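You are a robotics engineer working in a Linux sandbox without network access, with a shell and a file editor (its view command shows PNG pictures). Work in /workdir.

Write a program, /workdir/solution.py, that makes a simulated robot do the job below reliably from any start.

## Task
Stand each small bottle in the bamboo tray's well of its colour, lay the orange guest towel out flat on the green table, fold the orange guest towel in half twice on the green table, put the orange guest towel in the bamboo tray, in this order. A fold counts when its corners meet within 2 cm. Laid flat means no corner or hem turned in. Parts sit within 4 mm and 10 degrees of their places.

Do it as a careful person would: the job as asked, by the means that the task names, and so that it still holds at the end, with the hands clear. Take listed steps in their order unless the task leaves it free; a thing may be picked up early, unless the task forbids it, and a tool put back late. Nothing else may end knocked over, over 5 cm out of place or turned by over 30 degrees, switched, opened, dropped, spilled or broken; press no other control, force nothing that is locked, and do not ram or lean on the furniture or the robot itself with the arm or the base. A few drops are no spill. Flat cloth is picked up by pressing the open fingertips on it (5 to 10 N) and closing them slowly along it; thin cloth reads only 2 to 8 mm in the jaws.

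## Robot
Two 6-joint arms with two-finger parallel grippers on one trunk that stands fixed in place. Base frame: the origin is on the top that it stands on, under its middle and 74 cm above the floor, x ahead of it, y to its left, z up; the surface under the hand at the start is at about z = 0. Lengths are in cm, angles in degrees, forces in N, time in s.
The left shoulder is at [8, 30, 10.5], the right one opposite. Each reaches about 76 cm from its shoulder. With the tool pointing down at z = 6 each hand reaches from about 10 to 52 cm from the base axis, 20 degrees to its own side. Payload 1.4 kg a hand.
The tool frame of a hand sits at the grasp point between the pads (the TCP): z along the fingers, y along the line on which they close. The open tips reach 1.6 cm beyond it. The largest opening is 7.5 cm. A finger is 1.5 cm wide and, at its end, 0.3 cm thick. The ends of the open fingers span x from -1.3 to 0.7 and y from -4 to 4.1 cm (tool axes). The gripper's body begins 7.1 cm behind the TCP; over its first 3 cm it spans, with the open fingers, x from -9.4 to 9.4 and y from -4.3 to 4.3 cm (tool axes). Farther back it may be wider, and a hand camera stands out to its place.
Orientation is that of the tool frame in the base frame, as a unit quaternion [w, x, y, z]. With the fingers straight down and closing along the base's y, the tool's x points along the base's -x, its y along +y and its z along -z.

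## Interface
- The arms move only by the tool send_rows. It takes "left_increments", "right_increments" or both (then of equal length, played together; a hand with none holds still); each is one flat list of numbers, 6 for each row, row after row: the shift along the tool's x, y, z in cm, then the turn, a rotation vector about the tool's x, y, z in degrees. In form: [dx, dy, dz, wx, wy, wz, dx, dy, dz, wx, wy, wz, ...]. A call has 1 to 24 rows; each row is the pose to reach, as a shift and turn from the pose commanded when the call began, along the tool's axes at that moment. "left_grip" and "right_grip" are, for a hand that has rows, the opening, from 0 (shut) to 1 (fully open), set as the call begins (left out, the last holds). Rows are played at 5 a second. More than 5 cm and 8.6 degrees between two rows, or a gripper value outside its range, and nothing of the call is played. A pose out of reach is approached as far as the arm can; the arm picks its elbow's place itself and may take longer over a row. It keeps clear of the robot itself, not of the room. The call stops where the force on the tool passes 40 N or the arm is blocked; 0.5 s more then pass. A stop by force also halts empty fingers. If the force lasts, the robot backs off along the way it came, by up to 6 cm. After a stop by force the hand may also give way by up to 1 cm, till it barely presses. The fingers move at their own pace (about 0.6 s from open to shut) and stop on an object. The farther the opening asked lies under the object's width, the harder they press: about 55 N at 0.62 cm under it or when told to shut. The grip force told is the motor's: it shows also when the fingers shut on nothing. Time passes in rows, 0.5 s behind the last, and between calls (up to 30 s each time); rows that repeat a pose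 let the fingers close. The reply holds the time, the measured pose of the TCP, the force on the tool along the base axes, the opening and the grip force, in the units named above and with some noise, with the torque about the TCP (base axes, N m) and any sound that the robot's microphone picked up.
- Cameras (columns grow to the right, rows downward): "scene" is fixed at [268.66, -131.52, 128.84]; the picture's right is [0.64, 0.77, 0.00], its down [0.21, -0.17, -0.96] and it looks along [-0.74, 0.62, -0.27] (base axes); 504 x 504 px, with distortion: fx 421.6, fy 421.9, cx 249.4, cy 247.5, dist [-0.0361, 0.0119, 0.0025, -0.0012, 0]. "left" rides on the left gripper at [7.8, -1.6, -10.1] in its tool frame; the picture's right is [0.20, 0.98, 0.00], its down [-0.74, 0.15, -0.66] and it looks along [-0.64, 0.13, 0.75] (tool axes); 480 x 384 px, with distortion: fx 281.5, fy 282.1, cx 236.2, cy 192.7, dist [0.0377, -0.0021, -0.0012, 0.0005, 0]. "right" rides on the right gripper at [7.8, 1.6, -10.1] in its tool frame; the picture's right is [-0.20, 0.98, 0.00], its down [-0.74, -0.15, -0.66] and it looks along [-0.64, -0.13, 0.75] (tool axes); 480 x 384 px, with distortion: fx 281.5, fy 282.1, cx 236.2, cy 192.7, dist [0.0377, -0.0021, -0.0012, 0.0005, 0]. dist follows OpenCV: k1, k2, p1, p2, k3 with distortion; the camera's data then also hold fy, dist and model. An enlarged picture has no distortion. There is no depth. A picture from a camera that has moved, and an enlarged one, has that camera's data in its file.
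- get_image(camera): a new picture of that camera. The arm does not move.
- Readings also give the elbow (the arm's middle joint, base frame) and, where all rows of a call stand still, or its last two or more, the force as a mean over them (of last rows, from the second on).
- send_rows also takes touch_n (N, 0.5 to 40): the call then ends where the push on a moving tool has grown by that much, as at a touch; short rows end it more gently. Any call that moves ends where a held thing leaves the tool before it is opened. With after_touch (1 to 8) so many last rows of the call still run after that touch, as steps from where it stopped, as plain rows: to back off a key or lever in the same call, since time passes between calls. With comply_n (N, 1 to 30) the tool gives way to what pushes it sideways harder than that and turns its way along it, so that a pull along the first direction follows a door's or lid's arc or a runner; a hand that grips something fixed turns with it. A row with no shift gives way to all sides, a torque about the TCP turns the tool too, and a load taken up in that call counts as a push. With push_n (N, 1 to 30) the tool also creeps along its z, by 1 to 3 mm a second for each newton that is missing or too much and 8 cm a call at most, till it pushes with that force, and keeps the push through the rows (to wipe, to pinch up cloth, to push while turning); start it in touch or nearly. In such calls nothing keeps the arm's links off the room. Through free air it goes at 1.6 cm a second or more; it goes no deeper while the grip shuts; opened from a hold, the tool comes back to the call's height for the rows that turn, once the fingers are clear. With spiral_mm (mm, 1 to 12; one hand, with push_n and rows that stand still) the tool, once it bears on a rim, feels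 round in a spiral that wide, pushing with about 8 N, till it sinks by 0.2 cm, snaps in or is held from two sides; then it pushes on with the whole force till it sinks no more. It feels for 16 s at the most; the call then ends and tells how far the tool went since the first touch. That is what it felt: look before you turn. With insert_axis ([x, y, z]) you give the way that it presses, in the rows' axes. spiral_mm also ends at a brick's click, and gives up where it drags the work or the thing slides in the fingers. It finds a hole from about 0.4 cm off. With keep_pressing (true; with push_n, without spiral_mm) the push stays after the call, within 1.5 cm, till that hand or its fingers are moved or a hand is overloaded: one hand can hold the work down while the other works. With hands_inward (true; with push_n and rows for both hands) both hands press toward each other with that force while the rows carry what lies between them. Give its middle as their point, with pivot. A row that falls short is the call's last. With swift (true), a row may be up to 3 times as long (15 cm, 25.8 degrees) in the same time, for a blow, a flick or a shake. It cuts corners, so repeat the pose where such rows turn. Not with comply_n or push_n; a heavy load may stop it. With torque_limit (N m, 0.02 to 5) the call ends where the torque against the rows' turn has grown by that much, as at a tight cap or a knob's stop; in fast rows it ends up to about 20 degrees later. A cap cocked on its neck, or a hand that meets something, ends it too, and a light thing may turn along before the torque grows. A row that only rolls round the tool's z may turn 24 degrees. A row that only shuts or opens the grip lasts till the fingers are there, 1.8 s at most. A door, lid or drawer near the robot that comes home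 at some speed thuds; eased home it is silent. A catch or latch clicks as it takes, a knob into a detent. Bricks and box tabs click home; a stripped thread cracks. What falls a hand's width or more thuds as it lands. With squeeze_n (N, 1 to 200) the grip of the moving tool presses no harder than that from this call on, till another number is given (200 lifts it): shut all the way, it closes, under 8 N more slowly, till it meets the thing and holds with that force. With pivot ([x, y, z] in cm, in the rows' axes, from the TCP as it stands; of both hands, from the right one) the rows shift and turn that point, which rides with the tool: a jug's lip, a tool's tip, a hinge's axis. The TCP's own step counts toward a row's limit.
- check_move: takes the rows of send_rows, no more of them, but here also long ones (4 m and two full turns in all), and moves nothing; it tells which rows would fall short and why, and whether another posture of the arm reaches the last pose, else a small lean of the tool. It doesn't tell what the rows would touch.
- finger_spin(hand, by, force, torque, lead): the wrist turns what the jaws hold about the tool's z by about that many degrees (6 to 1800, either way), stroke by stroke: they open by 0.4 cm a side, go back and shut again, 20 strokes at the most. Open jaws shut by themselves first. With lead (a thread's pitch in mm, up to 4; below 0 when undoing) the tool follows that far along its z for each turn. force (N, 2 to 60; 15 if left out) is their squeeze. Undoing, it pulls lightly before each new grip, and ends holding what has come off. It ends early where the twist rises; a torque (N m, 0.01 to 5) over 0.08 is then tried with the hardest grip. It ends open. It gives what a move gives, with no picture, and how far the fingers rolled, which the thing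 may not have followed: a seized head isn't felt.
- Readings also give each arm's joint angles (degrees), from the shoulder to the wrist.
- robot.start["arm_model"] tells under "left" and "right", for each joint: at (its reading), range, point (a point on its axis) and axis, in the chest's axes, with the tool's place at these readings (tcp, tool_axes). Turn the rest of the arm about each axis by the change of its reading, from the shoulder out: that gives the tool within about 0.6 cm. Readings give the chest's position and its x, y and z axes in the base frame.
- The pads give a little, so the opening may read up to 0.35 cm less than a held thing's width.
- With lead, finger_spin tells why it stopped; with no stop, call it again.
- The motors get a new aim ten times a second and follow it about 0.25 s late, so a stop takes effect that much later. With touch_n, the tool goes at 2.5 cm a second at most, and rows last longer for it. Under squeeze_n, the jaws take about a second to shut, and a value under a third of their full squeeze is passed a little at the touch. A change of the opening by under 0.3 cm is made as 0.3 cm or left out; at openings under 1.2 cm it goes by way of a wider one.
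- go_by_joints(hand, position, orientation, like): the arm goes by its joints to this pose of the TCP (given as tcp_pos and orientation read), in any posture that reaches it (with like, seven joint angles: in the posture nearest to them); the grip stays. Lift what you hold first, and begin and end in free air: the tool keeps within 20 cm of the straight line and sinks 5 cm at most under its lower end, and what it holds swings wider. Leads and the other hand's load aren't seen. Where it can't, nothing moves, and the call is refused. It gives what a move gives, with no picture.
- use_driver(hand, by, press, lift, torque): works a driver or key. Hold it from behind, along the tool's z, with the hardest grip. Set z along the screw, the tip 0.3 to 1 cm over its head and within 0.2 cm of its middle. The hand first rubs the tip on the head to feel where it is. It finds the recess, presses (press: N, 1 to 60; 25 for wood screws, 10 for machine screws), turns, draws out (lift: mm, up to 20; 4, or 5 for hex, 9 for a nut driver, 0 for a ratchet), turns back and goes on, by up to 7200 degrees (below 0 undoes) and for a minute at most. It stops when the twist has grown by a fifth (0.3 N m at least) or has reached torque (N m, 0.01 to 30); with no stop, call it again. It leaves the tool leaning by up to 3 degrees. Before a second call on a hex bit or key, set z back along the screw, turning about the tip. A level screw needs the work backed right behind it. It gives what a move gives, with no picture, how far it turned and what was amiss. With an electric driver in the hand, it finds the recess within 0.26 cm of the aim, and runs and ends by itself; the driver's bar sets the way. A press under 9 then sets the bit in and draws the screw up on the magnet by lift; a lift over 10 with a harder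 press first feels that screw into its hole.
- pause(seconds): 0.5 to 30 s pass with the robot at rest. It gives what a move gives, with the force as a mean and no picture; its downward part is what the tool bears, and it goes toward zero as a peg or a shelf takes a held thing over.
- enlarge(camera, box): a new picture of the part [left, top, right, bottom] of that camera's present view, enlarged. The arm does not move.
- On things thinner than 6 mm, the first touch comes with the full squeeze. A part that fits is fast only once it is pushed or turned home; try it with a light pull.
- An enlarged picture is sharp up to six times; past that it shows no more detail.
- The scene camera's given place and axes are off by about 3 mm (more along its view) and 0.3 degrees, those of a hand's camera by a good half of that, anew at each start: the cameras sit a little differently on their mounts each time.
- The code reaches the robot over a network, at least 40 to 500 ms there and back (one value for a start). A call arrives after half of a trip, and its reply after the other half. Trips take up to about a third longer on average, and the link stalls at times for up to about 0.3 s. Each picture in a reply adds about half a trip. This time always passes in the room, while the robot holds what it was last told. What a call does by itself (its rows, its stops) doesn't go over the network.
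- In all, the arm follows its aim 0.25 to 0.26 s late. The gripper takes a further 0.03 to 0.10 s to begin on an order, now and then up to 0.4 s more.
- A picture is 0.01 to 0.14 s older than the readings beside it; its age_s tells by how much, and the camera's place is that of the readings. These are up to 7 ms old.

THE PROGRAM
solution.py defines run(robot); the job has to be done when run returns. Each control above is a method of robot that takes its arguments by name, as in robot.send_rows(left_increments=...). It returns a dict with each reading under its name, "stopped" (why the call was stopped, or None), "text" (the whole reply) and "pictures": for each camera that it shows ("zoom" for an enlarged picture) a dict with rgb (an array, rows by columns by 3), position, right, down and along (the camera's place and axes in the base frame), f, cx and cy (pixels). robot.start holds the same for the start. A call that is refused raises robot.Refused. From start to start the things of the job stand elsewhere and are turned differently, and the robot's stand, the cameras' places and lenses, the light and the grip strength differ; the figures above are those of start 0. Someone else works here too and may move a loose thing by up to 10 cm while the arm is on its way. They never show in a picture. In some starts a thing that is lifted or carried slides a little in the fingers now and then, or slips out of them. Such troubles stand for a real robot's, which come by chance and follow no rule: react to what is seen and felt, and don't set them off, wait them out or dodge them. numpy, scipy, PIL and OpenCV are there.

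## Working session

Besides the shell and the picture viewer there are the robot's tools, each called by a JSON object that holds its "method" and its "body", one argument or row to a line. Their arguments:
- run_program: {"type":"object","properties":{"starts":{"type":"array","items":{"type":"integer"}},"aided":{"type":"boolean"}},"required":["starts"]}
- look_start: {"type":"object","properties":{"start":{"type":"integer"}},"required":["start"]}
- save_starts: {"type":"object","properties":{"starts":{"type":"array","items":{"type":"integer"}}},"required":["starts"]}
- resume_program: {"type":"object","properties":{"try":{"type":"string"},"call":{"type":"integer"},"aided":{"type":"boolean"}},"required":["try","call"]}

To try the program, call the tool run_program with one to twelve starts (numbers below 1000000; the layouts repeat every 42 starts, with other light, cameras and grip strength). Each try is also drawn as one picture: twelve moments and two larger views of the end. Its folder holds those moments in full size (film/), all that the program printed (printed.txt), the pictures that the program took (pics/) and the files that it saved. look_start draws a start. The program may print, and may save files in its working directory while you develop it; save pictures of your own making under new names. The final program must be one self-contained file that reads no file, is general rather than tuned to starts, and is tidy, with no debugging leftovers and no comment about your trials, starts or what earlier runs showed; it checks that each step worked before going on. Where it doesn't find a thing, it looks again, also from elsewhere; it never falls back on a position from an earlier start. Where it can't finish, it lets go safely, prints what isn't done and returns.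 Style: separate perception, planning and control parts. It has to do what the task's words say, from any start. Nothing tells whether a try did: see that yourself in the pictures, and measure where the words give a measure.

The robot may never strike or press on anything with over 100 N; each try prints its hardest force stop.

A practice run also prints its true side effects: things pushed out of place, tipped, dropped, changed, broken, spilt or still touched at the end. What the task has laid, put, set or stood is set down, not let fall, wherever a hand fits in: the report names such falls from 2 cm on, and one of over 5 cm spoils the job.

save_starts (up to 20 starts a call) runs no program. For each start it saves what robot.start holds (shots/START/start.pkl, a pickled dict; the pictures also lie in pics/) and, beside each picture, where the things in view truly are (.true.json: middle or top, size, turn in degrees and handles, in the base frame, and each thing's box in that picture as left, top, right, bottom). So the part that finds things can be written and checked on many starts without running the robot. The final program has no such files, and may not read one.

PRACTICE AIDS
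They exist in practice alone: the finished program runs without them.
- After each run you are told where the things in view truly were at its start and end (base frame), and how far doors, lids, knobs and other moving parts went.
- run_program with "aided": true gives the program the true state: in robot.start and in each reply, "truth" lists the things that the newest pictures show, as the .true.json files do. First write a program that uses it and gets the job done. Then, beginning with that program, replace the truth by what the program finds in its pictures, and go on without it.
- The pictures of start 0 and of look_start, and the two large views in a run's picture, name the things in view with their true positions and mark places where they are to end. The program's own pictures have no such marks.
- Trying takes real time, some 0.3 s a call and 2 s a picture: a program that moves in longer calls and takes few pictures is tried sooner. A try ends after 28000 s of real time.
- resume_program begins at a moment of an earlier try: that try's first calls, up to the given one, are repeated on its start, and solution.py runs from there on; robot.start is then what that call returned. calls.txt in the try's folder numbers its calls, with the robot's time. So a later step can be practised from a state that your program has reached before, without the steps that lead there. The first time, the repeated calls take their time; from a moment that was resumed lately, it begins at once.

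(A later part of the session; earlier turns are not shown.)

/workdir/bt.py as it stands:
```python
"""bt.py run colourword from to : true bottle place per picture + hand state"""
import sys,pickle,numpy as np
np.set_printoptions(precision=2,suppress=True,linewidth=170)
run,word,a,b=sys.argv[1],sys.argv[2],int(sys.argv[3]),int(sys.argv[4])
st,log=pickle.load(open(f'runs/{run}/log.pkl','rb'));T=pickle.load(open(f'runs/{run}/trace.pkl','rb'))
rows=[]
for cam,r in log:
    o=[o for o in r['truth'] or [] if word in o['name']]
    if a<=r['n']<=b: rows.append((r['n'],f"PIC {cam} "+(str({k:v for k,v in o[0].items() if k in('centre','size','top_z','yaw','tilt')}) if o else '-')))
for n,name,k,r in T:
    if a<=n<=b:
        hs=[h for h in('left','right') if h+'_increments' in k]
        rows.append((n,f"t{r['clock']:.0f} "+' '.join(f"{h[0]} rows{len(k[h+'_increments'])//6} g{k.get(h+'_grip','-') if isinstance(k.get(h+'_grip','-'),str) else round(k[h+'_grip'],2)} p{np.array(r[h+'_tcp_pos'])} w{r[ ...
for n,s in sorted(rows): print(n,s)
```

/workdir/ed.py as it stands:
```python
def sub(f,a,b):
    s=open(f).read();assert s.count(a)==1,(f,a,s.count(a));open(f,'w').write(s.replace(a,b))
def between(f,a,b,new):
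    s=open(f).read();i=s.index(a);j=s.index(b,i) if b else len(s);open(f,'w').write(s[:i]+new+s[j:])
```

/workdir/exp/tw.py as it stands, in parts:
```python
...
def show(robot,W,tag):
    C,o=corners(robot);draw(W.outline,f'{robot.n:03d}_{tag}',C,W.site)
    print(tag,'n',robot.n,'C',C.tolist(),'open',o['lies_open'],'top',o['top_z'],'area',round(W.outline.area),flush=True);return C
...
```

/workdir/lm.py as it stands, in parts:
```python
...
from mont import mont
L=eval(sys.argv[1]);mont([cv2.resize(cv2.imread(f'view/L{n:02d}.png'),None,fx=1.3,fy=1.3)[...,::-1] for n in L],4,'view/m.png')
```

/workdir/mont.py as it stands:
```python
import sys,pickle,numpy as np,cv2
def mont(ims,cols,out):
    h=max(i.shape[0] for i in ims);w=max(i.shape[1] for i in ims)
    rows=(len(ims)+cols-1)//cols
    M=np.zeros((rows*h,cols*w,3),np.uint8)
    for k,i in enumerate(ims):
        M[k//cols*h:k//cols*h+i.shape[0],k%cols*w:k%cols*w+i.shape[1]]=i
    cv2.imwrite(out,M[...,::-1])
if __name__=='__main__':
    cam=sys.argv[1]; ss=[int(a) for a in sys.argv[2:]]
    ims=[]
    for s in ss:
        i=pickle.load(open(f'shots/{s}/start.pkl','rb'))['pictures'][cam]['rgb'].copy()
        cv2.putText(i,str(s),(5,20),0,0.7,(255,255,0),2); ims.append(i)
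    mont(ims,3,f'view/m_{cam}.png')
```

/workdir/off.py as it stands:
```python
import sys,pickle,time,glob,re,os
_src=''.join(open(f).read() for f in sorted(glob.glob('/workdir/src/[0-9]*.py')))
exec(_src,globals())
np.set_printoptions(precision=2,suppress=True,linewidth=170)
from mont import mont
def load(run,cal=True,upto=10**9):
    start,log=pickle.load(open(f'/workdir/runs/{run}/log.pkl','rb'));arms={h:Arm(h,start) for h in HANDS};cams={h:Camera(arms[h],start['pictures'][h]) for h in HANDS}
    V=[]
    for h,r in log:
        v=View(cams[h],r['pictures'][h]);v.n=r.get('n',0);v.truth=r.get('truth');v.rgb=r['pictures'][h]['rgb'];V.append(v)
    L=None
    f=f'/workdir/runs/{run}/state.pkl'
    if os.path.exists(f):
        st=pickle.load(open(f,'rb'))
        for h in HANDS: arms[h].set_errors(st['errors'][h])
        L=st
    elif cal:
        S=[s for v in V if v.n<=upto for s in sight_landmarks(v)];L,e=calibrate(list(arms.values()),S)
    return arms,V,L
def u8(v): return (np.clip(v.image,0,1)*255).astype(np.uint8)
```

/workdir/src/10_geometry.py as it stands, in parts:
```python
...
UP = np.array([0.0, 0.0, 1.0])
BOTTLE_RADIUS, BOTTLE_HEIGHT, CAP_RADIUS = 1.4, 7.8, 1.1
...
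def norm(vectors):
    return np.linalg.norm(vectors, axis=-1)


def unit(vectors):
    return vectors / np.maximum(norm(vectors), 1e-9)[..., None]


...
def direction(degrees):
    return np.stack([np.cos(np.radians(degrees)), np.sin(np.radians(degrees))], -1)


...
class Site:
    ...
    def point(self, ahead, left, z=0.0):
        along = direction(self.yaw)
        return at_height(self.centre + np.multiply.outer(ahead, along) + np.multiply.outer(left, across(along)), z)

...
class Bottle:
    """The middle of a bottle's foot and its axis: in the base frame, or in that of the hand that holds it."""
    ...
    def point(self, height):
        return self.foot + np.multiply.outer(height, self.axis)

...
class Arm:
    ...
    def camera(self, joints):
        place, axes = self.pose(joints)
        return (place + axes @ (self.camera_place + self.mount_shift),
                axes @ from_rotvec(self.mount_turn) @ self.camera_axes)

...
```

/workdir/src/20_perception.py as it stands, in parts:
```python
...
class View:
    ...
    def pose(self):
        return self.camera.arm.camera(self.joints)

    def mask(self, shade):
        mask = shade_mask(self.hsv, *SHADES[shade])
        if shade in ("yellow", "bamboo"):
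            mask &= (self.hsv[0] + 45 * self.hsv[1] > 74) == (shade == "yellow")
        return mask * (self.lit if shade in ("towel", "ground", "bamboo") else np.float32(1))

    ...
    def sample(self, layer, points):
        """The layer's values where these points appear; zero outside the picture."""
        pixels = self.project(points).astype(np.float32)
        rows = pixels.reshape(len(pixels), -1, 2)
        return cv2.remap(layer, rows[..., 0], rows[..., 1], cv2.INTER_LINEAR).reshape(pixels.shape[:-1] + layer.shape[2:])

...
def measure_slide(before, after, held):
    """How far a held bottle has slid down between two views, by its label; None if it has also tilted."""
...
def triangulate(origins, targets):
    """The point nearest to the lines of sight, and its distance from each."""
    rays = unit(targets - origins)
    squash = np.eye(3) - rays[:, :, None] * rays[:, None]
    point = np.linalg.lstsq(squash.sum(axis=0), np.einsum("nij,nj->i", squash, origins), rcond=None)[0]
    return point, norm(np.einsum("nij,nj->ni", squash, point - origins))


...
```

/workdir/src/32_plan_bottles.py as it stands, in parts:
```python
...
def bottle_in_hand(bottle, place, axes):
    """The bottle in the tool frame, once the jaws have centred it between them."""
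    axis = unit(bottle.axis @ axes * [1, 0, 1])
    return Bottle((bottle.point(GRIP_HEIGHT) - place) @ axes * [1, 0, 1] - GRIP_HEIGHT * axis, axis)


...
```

```bash
cd /workdir; export OMP_NUM_THREADS=1; cat > t46.py <<'E'
from off import *
ims=[]
for run,ns in eval(sys.argv[1]):
    start,log=pickle.load(open(f'runs/{run}/log.pkl','rb'))
    for h,r in log:
        if r['n'] in ns:
            im=np.ascontiguousarray(r['pictures'][h]['rgb']);cv2.putText(im,f"{run} {r['n']}",(4,14),0,.5,(255,255,0),1);ims.append(im)
mont(ims,int(sys.argv[2]) if len(sys.argv)>2 else 4,'view/m.png')
E
python3 t46.py "[('053_start20',(113,116)),('053_start37',(262,264)),('053_start29',(285,287)),('053_start4',(211,213))]"; python3 bt.py 053_start22 pillow 105 135 | grep -v g1.0; python3 bt.py 053_start29 foam 280 352 | grep -v 'g1.0\|rows1 '| cut -c1-170
```

```text
105 t170 r rows1 g- p[ 7.6  16.67 19.48] w7.5 gf0.0 F[ 0.5  0.3 -0.2]  
106 PIC right {'centre': [38.3, -38.6, 4.3], 'size': [2.8, 2.8, 7.8], 'yaw': 102.0, 'tilt': 0}
108 t181 r rows9 g0.64 p[ 38.31 -38.3   12.97] w4.8 gf0.1 F[-3.1  0.6 -2.4]  
109 PIC right {'centre': [38.3, -38.6, 4.3], 'size': [2.8, 2.8, 7.8], 'yaw': 102.0, 'tilt': 0}
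110 t184 r rows7 g- p[ 38.61 -38.48   6.26] w4.8 gf0.0 F[0.3 0.7 0.3]  
111 t185 r rows3 g- p[ 38.44 -38.44   6.  ] w4.8 gf0.1 F[ 2.  -1.   0.3]  
112 t186 r rows4 g0.0 p[ 38.46 -38.51   5.99] w2.65 gf50.9 F[ 0.7 -0.2  1.6]  
113 PIC right {'centre': [38.3, -38.5, 4.3], 'size': [2.8, 2.8, 7.8], 'yaw': 102.0, 'tilt': 0}
114 t190 r rows16 g- p[ 23.41 -34.98   8.43] w2.65 gf51.1 F[ 1.   0.  -1.4]  
115 t194 r rows16 g- p[22.28  2.14  8.61] w2.65 gf51.0 F[-1.3 -2.4 -0.8]  
116 PIC right {'centre': [22.1, 2.0, 6.6], 'size': [2.8, 2.8, 7.8], 'yaw': 142.0, 'tilt': 1}
117 t196 r rows5 g- p[22.24  2.06 12.06] w2.65 gf51.1 F[ 0.2  0.  -0.8]  
118 t200 r rows15 g- p[ 24.54 -31.99  10.16] w2.65 gf50.7 F[-1.6 -0.1 -0.5]  
119 t203 r rows15 g- p[ 38.28 -38.4   13.48] w2.65 gf51.2 F[ 2.3 -1.   1.4]  
120 t205 r rows5 g- p[ 38.37 -38.42   9.94] w2.65 gf50.9 F[ 0.1 -0.5 -1. ]  
121 t209 r rows16 g- p[ 39.01 -38.64   7.51] w2.65 gf50.9 F[ 0.3 -0.8 -1.1] {'push_n': 4} 
122 t210 r rows3 g0.64 p[ 38.97 -38.6    7.38] w4.85 gf0.0 F[ 0.2 -0.5 -1.4]  
123 t212 r rows4 g- p[ 38.92 -38.6   13.09] w4.85 gf0.1 F[-1.6  1.  -1.8]  
124 t213 r rows3 g0.65 p[ 38.92 -38.6   13.09] w4.85 gf0.1 F[-1.3  0.2 -1.7]  
129 t222 l rows1 g- p[32.79 32.81 35.3 ] w7.5 gf0.1 F[1.2 0.7 0.8]  
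130 PIC left {'centre': [38.8, -38.6, 4.3], 'size': [2.8, 2.8, 7.8], 'yaw': 67.0, 'tilt': 0}
133 t232 l rows1 g- p[20.31 53.01 26.02] w7.5 gf0.1 F[1.2 0.2 1. ]  
134 PIC left {'centre': [38.8, -38.6, 4.3], 'size': [2.8, 2.8, 7.8], 'yaw': 67.0, 'tilt': 0}
280 t526 l rows15 g0.64 p[21.96  5.16 13.12] w4.74 gf0.1 F[ 0.7 -1.4  1.3]  
281 PIC left {'centre': [21.0, 4.4, 3.9], 'size': [2.8, 2.8, 7.8], 'yaw': 118.0, 'tilt': 0}
282 t528 l rows7 g- p[22.08  5.6   5.83] w4.74 gf0.1 F[ 0.3 -0.3  0.6]  
283 t530 l rows3 g- p[22.05  5.5   5.74] w4.74 gf0.1 F[-0.2  1.  -1. ]  
284 t531 l rows4 g0.0 p[22.11  5.37  5.74] w2.66 gf56.0 F[-0.9  0.9 -0.2]  
285 PIC left {'centre': [21.2, 4.4, 3.9], 'size': [2.8, 2.8, 7.8], 'yaw': 118.0, 'tilt': 0}
286 t536 l rows20 g- p[21.61 37.79 10.48] w2.66 gf56.0 F[-1.  -0.5 -1.3]  
287 PIC left {'centre': [21.9, 38.8, 7.3], 'size': [2.8, 2.8, 7.8], 'yaw': -136.0, 'tilt': 1}
288 t537 l rows3 g- p[21.65 37.75 10.45] w2.66 gf56.0 F[-1.3 -0.1 -1.7]  
289 t542 l rows20 g- p[22.34  5.51  8.19] w2.66 gf55.2 F[-0.6  2.1 -0.6]  
290 t543 l rows3 g- p[22.19  5.31  7.29] w2.66 gf55.6 F[-1.1  3.1 -1.1]  
291 t547 l rows16 g- p[22.19  5.31  7.24] w2.66 gf56.0 F[-0.1 -0.7  5.2] {'push_n': 4} 
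292 t548 l rows3 g0.64 p[22.16  5.34  7.11] w4.86 gf0.0 F[0.3 1.8 1.2]  
293 t550 l rows4 g- p[22.15  5.35 13.06] w4.86 gf0.0 F[-0.8  1.  -1. ]  
294 t551 l rows3 g0.65 p[22.16  5.34 13.06] w4.86 gf0.1 F[ 0.   0.9 -0.1]  
296 t556 r rows3 g0.99 p[ 27.9  -40.1   18.21] w7.46 gf0.0 F[ 0.6 -0.1 -0.1]  
300 PIC left {'centre': [21.5, 4.0, 3.9], 'size': [2.8, 2.8, 7.8], 'yaw': 116.0, 'tilt': 0}
303 PIC left {'centre': [21.5, 4.0, 3.9], 'size': [2.8, 2.8, 7.8], 'yaw': 116.0, 'tilt': 0}
306 PIC left {'centre': [21.5, 4.0, 3.9], 'size': [2.8, 2.8, 7.8], 'yaw': 116.0, 'tilt': 0}
309 PIC left {'centre': [21.5, 4.0, 3.9], 'size': [2.8, 2.8, 7.8], 'yaw': 116.0, 'tilt': 0}
312 PIC left {'centre': [21.5, 4.0, 3.9], 'size': [2.8, 2.8, 7.8], 'yaw': 116.0, 'tilt': 0}
316 PIC right {'centre': [21.5, 4.0, 3.9], 'size': [2.8, 2.8, 7.8], 'yaw': 116.0, 'tilt': 0}
319 PIC right {'centre': [21.5, 4.0, 3.9], 'size': [2.8, 2.8, 7.8], 'yaw': 116.0, 'tilt': 0}
322 PIC right {'centre': [21.5, 4.0, 3.9], 'size': [2.8, 2.8, 7.8], 'yaw': 116.0, 'tilt': 0}
325 PIC right {'centre': [21.5, 4.0, 3.9], 'size': [2.8, 2.8, 7.8], 'yaw': 116.0, 'tilt': 0}
328 PIC right {'centre': [21.5, 4.0, 3.9], 'size': [2.8, 2.8, 7.8], 'yaw': 116.0, 'tilt': 0}
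332 PIC left {'centre': [21.5, 4.0, 3.9], 'size': [2.8, 2.8, 7.8], 'yaw': 116.0, 'tilt': 0}
335 PIC left {'centre': [21.5, 4.0, 3.9], 'size': [2.8, 2.8, 7.8], 'yaw': 116.0, 'tilt': 0}
339 PIC left {'centre': [21.5, 4.0, 3.9], 'size': [2.8, 2.8, 7.8], 'yaw': 116.0, 'tilt': 0}
342 t640 l rows15 g0.64 p[22.02  5.47 13.16] w4.8 gf0.1 F[-1.2  1.7 -1.1]  
343 PIC left {'centre': [21.5, 4.0, 3.9], 'size': [2.8, 2.8, 7.8], 'yaw': 116.0, 'tilt': 0}
344 t642 l rows7 g- p[22.41  5.19  5.89] w4.8 gf0.1 F[-0.2  0.2  0.3]  
345 t643 l rows4 g0.0 p[22.43  5.22  5.87] w2.66 gf56.3 F[-0.7  1.9  0.6]  
346 PIC left {'centre': [21.5, 4.0, 3.9], 'size': [2.8, 2.8, 7.8], 'yaw': 116.0, 'tilt': 0}
347 t648 l rows20 g- p[21.97 37.69 10.54] w0.0 gf43.2 F[1.3 1.4 1.5]  stopped in row 20 (left hand): the held thing left the tool;
348 t650 l rows3 g0.64 p[21.96 37.7  10.55] w4.83 gf0.0 F[ 0.4  0.  -0.4]  
349 t651 l rows3 g- p[22.03 37.76 12.82] w4.83 gf0.1 F[-0.2 -0.5 -1.1]  
351 t654 r rows3 g0.99 p[ 27.6  -40.15  18.37] w7.46 gf0.0 F[ 1.4 -0.3  1. ]  
```

View /workdir/view/m.png

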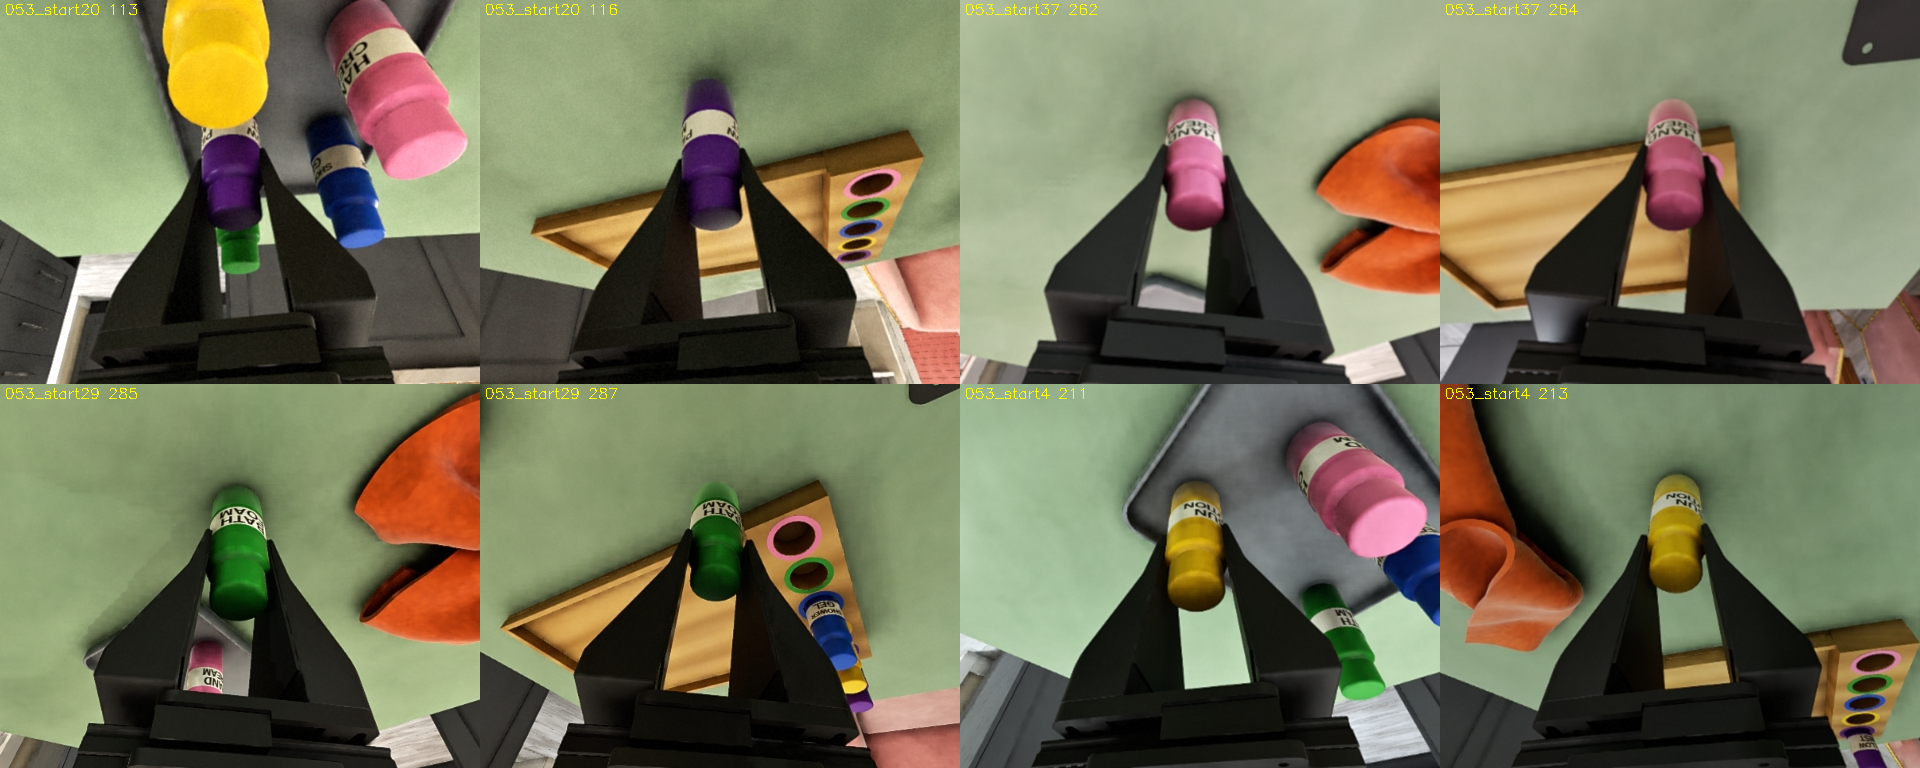

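```bash
cd /workdir; export OMP_NUM_THREADS=1; python3 - <<'E'
from ed import *
between('src/20_perception.py',"def measure_slide(","def triangulate(",'''def cap_height(view, colour, held):
    """How far up a held bottle's axis its cap ends, by the rim that faces away from the camera; None if that doesn't show."""
    arm = view.camera.arm
    away = -unit(arm.camera_place - held.axis * (arm.camera_place @ held.axis))
    spokes = direction(np.arange(-50, 51, 10)) @ [away, np.cross(held.axis, away)]
    heights = BOTTLE_HEIGHT + np.arange(-3, 1, 0.04)
    place, axes = arm.pose(view.joints)
    inner, outer = (view.sample(view.mask(colour), place + (held.point(heights)[:, None] + radius * spokes) @ axes.T).mean(axis=1)
                    for radius in (CAP_RADIUS - 0.25, CAP_RADIUS + 0.25))
    scores = inner - outer
    return np.median(heights[scores > scores.max() - 0.1]) if scores.max() > 0.5 else None


''')
E
cat > t45.py <<'E'
"""every pair (first view after a grip, later view while held): measured slide vs truth"""
from off import *
A=np.array
WORD={'pink':'hand cream','green':'bath foam','blue':'shower gel','yellow':'sun lotion','purple':'pillow mist'}
for run in sys.argv[1:]:
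    arms,V,L=load(run);T=pickle.load(open(f'runs/{run}/trace.pkl','rb'));R={n:r for n,_,k,r in T};K={n:k for n,_,k,r in T};first=None;row=[]
    for v in V:
        h=v.camera.arm.hand;r=R.get(v.n-1)
        if not r or not 1.6<r[h+'_width']<3.3 or r[h+'_grip_force']<20: continue
        p,ax=arms[h].pose(v.joints);B=[o for o in v.truth if 'bottle' in o['name']]
        if not B: continue
        o=min(B,key=lambda o:norm(A(o['centre'])-p));c=(A(o['centre'])-p)@ax;col=[k for k,w in WORD.items() if w in o['name']][0]
        if K[v.n-1].get(h+'_grip')==0:
            first=v;held=bottle_in_hand(Bottle(A(o['centre'])-3.9*UP,UP),p,ax);c0=c;h0=cap_height(v,col,held);row.append(f'|{col[:2]}{h[0]} {h0 and round(h0,1)}');continue
        if first is None: continue
        s=cap_height(v,col,held);true=-(c-c0)@held.axis
        row.append(f'{None if s is None or h0 is None else round(h0-s,1)}'+(f'({true:.1f})' if true>.55 else ''))
    print(run,*row,flush=True)
E
(python3 t45.py 053_start{4,20,22,0,7,11} > /tmp/a.txt & python3 t45.py 053_start{29,37,39,16,28,32} >/tmp/b.txt; wait); cat /tmp/a.txt /tmp/b.txt
```

```text
053_start4 |pur 7.1 -0.1 |pul 6.7 0.1 0.0 |yer 7.8 0.2 |yer 7.8 1.1(1.3) |yer 7.5 -0.2 |yel 7.7 0.2 0.0 |blr 7.1 -0.4 |bll 6.9 0.1 -0.2 |grr 6.6 0.1(0.6) |grr 6.7 -0.2 |grl 6.7 0.1 0.1 |pir 7.8 0.1 |pil 7.7 0.0 0.1
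053_start29 |pur 6.6 -0.3 |pul 6.8 0.2 0.1 |yer 7.7 0.0 |yel 7.7 1.6(1.4) |yel 7.7 0.1 -0.0 |blr 7.0 -0.4 |bll 7.0 0.3 0.1 |grr 6.3 -0.4 |grl 6.6 1.1(1.5) |grl 6.5
053_start37 |pur 7.2 -0.5 |pul 7.0 -0.3 -0.4 |yer 8.1 0.1 |yel 7.4 0.4 -0.1 |blr 7.8 0.0 |bll 7.4 0.0 -0.0 |grr 7.3 -0.4 |grl 7.0 -0.3 -0.4 |pir 7.9 0.0 |pil 7.4 -0.0 |pil 7.4 0.0 |pil 7.4 -0.0 -0.1
053_start39 |pur 6.8 -0.2 |pul 6.5 0.0 0.4(0.7) |yer 7.7 0.4 |yer 7.9 0.0 |yel 7.3 -0.1 -0.1 |bll 6.1 -0.9 -0.4(0.6) |grr 6.5 -0.4 |grl 6.5 -0.7 0.0 |pil 7.3 0.1 0.0
053_start16 |pur 6.5 -0.4 |pul 6.8 0.2 0.0 |yer 7.6 -0.0 |yel 7.5 0.3 -0.3 |blr 6.7 -0.2 |bll 7.0 0.2 -0.1 |grr 6.2 -0.1 |grl 6.6 0.2 -0.1 |pir 7.4 -0.1 |pil 7.7 0.4 -0.1
053_start28 |pur 7.4 -0.3 |pul 7.7 -0.0 0.4 |yer 7.1 -0.7 |yel 7.2 0.4 0.4 |blr 7.7 0.0 |bll 7.9 0.0 0.1 |grr 7.2 -0.3 |grl 7.8 0.0 -0.1 |pir 7.9 0.1 |pil 7.9 0.0 0.0
053_start32 |pur 6.8 -0.7 |pul 6.4 0.0 -0.2 |yer 7.5 -0.3 |yel 7.4 0.2 -0.0 |blr 7.5 -0.3(0.6) |bll 6.9 0.0 -0.1 |grr 7.5 0.2(0.6) |grl 6.5 0.2 0.0 |pir 7.9 0.2(0.6) |pil 7.3 0.1 0.2
```

```bash
cd /workdir && wc -l src/*.py && ls runs | tail -30
```

```text
   342 src/10_geometry.py
   304 src/20_perception.py
   103 src/22_map.py
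   114 src/24_outline.py
    99 src/30_planning.py
   117 src/32_plan_bottles.py
   287 src/34_plan_towel.py
   116 src/40_control.py
    66 src/45_skills.py
   174 src/50_survey.py
   199 src/55_bottles.py
   362 src/60_towel.py
    19 src/70_main.py
  2302 total
045_start1
045_start14
045_start17
045_start26
045_start3
045_start32
045_start39
045_start8
046_start1
046_start14
046_start3
046_start8
047_start1
048_start8
049_start1
050_start1
051_start1
052_start1
053_start0
053_start11
053_start16
053_start20
053_start22
053_start28
053_start29
053_start32
053_start37
053_start39
053_start4
053_start7
```

```bash
cd /workdir && cat src/55_bottles.py
```

```text
class BottleWork:
    """Brings the bottles into their wells, handing them over on the table where need be."""

    def __init__(self, skills, scene):
        self.skills, self.scene = skills, scene
        self.hand = self.colour = self.held = self.origin = self.first_view = None

    def clearance(self, opening=BOTTLE_OPENING, floor=-0.8, **more):
        return self.skills.clearance(self.hand, floor, blocks=self.scene.blocks(self.colour), opening=opening, **more)

    def foot(self):
        place, axes = self.skills.pose(self.hand)
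        return place + axes @ self.held.foot

    def grips_bottle(self):
        return 1.6 < self.skills.width(self.hand) < 3.3

    def pick(self, hand, colour):
        """Takes a bottle by its body, after a last look from just above it."""
        self.hand, self.colour = hand, colour
        skills, arm, bottle = self.skills, self.skills.arms[hand], self.scene.bottles[colour]
        axes = arm.pose(plan_bottle_grip(arm, bottle, self.clearance()))[1]
        skills.travel(hand, arm.reach(at_height(bottle.point(GRIP_HEIGHT), HOVER), axes), BOTTLE_OPENING)
        if bottle.stands:
            cap = find_cap(skills.snap(hand), colour, bottle.cap[2], bottle.cap, 3.0)
            if cap is None or norm(cap - bottle.cap) > 1.5:
                raise Setback(f"the {colour} bottle is not where it was")
            bottle = self.scene.bottles[colour] = bottle_under(cap)
        grip = bottle.point(GRIP_HEIGHT)
        moved = skills.glide({hand: [(grip + 4.5 * UP, axes), (grip, axes)]}, SLOW)
        if not moved or skills.settle(hand, grip, axes, 0.15) > 0.7:
            raise Setback(f"something is in the way of the {colour} bottle")
        skills.set_jaws({hand: 0}, 4)
        if not self.grips_bottle():
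            raise Setback(f"the jaws missed the {colour} bottle")
        self.held = bottle_in_hand(bottle, *skills.pose(hand))
        self.origin = bottle.foot if bottle.stands else None
        self.first_view = skills.snap(hand)

    def move(self, path, pace):
        if not self.skills.follow({self.hand: path}, pace) or not self.grips_bottle():
            self.scene.bottles[self.colour] = Bottle(self.foot(), UP)
            raise Setback(f"the {self.colour} bottle did not get there")

    def move_foot(self, foot, axes):
        self.move(self.skills.line(self.hand, [(foot - axes @ self.held.foot, axes)]), SLOW)

    def check_hold(self):
        """Looks at the held bottle; if it has slid, the hold is corrected and the step given up."""
        view = self.skills.snap(self.hand)
        slide = measure_slide(self.first_view, view, self.held)
        if slide is None or abs(slide) > 0.22 or self.skills.width(self.hand) < 2.45:
            self.held = Bottle(self.held.point(-3.0 if slide is None else -slide), self.held.axis)
            raise Setback(f"the {self.colour} bottle has slid in the jaws")
        return view

    def swing_over(self, goal):
        """Turns a bottle that lay on the table, in the air, until it is just above its place."""
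        skills, arm = self.skills, self.skills.arms[self.hand]
        self.move_foot(self.foot() + 4 * UP, skills.pose(self.hand)[1])
        place, axes = arm.pose(goal)
        clearance = self.clearance(3.6, 0.0, load=bottle_spheres(self.held))
        self.move(plan_travel(skills.joints(self.hand), arm.reach(place + 2.5 * UP, axes), clearance, skills.random), 3.0)

    def carry(self, foot, check_before=None):
        """Carries the bottle to just above a point; gives the tool's axes for standing it there.

        Before it passes over the block `check_before`, its hold is checked.
        """
        skills, arm = self.skills, self.skills.arms[self.hand]
        goal = plan_standing(arm, self.held, foot, self.clearance(3.6))
        if (skills.pose(self.hand)[1] @ self.held.axis)[2] < 0.8:
            self.swing_over(goal)
            return arm.pose(goal)[1]
        blocks = self.scene.blocks(self.colour) + [self.scene.table.heap]
        path = plan_carry(arm, skills.joints(self.hand), goal, self.held, blocks, self.clearance(3.6))
        first = 0 if check_before is None else (check_before.side_distance(arm.pose(path)[0]) < 4).argmax()
        if first > 8:
            self.move(path[:first + 1], 3.0)
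            self.check_hold()
            path = path[first:]
        self.move(path, 3.0)
        return arm.pose(goal)[1]

    def let_go(self, opening):
        self.skills.set_jaws({self.hand: opening})
        self.held = None
        self.skills.rise(self.hand)

    def set_down(self, foot, check=True):
        axes = self.carry(foot)
        if check and not looks_bare(self.check_hold(), foot):
            raise Setback("something lies where the bottle was to stand")
        self.move_foot(foot + 0.8 * UP, axes)
        if axes[2, 2] < -0.9:
            self.skills.hold_still([self.hand], 8 if check else 16, push_n=4)
        else:
            self.move_foot(foot, axes)
        self.scene.bottles[self.colour] = Bottle(at_height(self.foot(), foot[2]), UP)
        self.let_go(BOTTLE_OPENING)

    def stand_up(self):
        """Stands up a bottle that lay, or at least lays it down the way that allows it."""
        skills, arm = self.skills, self.skills.arms[self.hand]
        spot = self.bare_spot([self.hand], self.foot())
        try:
            plan_standing(arm, self.held, spot, self.clearance(3.6))
        except Setback:
            place, axes = arm.pose(goal := plan_lying(arm, self.held, at_height(spot, 1.9), self.clearance()))
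            self.swing_over(goal)
            skills.glide({self.hand: [(place, axes)]}, SLOW)
            self.scene.bottles[self.colour] = Bottle(self.foot(), axes @ self.held.axis)
            self.let_go(BOTTLE_OPENING)
            raise Setback(f"the {self.colour} bottle had to be turned first") from None
        self.set_down(spot, check=False)

    def insert(self):
        """Stands the held bottle in its well, and checks by depth and by sight that it is in."""
        skills, scene, hand, colour = self.skills, self.scene, self.hand, self.colour
        well = scene.tray.wells[colour]
        axes = self.carry(well, scene.tray.block)
        self.move_foot(well + 2.4 * UP, axes)
        pairs = scene.sight_wells([self.check_hold()], 1.0)
        if not len(pairs):
            raise Setback("the wells are not where they were")
        was, seen = pairs[norm(pairs[:, 0] - well[:2]).argmin()]
        well = well + at_height(seen - was, 0)
        for width in (4, 8):
            skills.settle(hand, well + 0.6 * UP - axes @ self.held.foot, axes)
            skills.hold_still([hand], 12, push_n=6, spiral_mm=width)
            if self.foot()[2] < TRAY_TOP - 0.6:
                break
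        else:
            raise Setback(f"the {colour} bottle does not go into its well")
        skills.hold_still([hand], 4, push_n=4)
        self.let_go(3.8)
        cap = find_cap(skills.snap(hand), colour, TRAY_FLOOR + BOTTLE_HEIGHT, well, 2.5)
        scene.bottles[colour] = Bottle(well, UP) if cap is None else bottle_under(cap)
        if not scene.is_seated(colour):
            raise Setback(f"the {colour} bottle does not stand in its well")

    def bare_spot(self, hands, near):
        blocks = self.scene.blocks(self.colour) + [self.scene.table.heap]
        return plan_bare_spot([self.skills.arms[hand] for hand in hands], self.scene.table, blocks, near)

    def pick_with_either(self, colour):
        """Takes the bottle with the hand nearer to it, or else with the other one."""
        hand = nearest_hand(self.scene.bottles[colour].foot)
        self.hand, self.colour = hand, colour
        try:
            plan_bottle_grip(self.skills.arms[hand], self.scene.bottles[colour], self.clearance())
        except Setback:
            hand = OTHER[hand]
        self.pick(hand, colour)

    def bring(self, colour):
        skills, scene = self.skills, self.scene
        if scene.is_seated(colour):
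            return
        well, bottle = scene.tray.wells[colour], scene.bottles[colour]
        placer = nearest_hand(scene.tray.centre)
        if not bottle.stands:
            self.pick_with_either(colour)
            self.stand_up()
            skills.park(self.hand)
        if norm((scene.bottles[colour].foot - skills.arms[placer].base)[:2]) > EASY_REACH:
            self.pick_with_either(colour)
            self.set_down(self.bare_spot(HANDS, well))
            skills.park(self.hand)
        self.pick(placer, colour)
        self.insert()
        skills.park(placer)

    def free_hands(self):
        """Puts back a bottle that is still held and draws both arms back."""
        if self.held is not None and self.grips_bottle():
            self.skills.shift({self.hand: max(TRAY_TOP + 1 - self.foot()[2], 0.1) * UP})
            self.set_down(self.bare_spot(HANDS, self.foot()) if self.origin is None else self.origin, check=False)
        self.held = None
        for hand in sorted(HANDS, key=lambda hand: hand != self.hand):
            self.skills.set_jaws({hand: max(self.skills.width(hand), BOTTLE_OPENING)})
            self.skills.park(hand)

    def recover(self):
        self.free_hands()
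        self.scene.review()

    def run(self):
        scene = self.scene
        side = SIDE[nearest_hand(scene.tray.centre)]
        for _ in range(3):
            for colour in sorted(COLOURS, key=lambda colour: -side * scene.tray.wells[colour][1]):
                persist(lambda: self.bring(colour), 7, self.recover)
            persist(scene.check_wells, 2, self.skills.withdraw)
            if all(map(scene.is_seated, COLOURS)):
                return
        raise Setback("the bottles do not stay in their wells")
```

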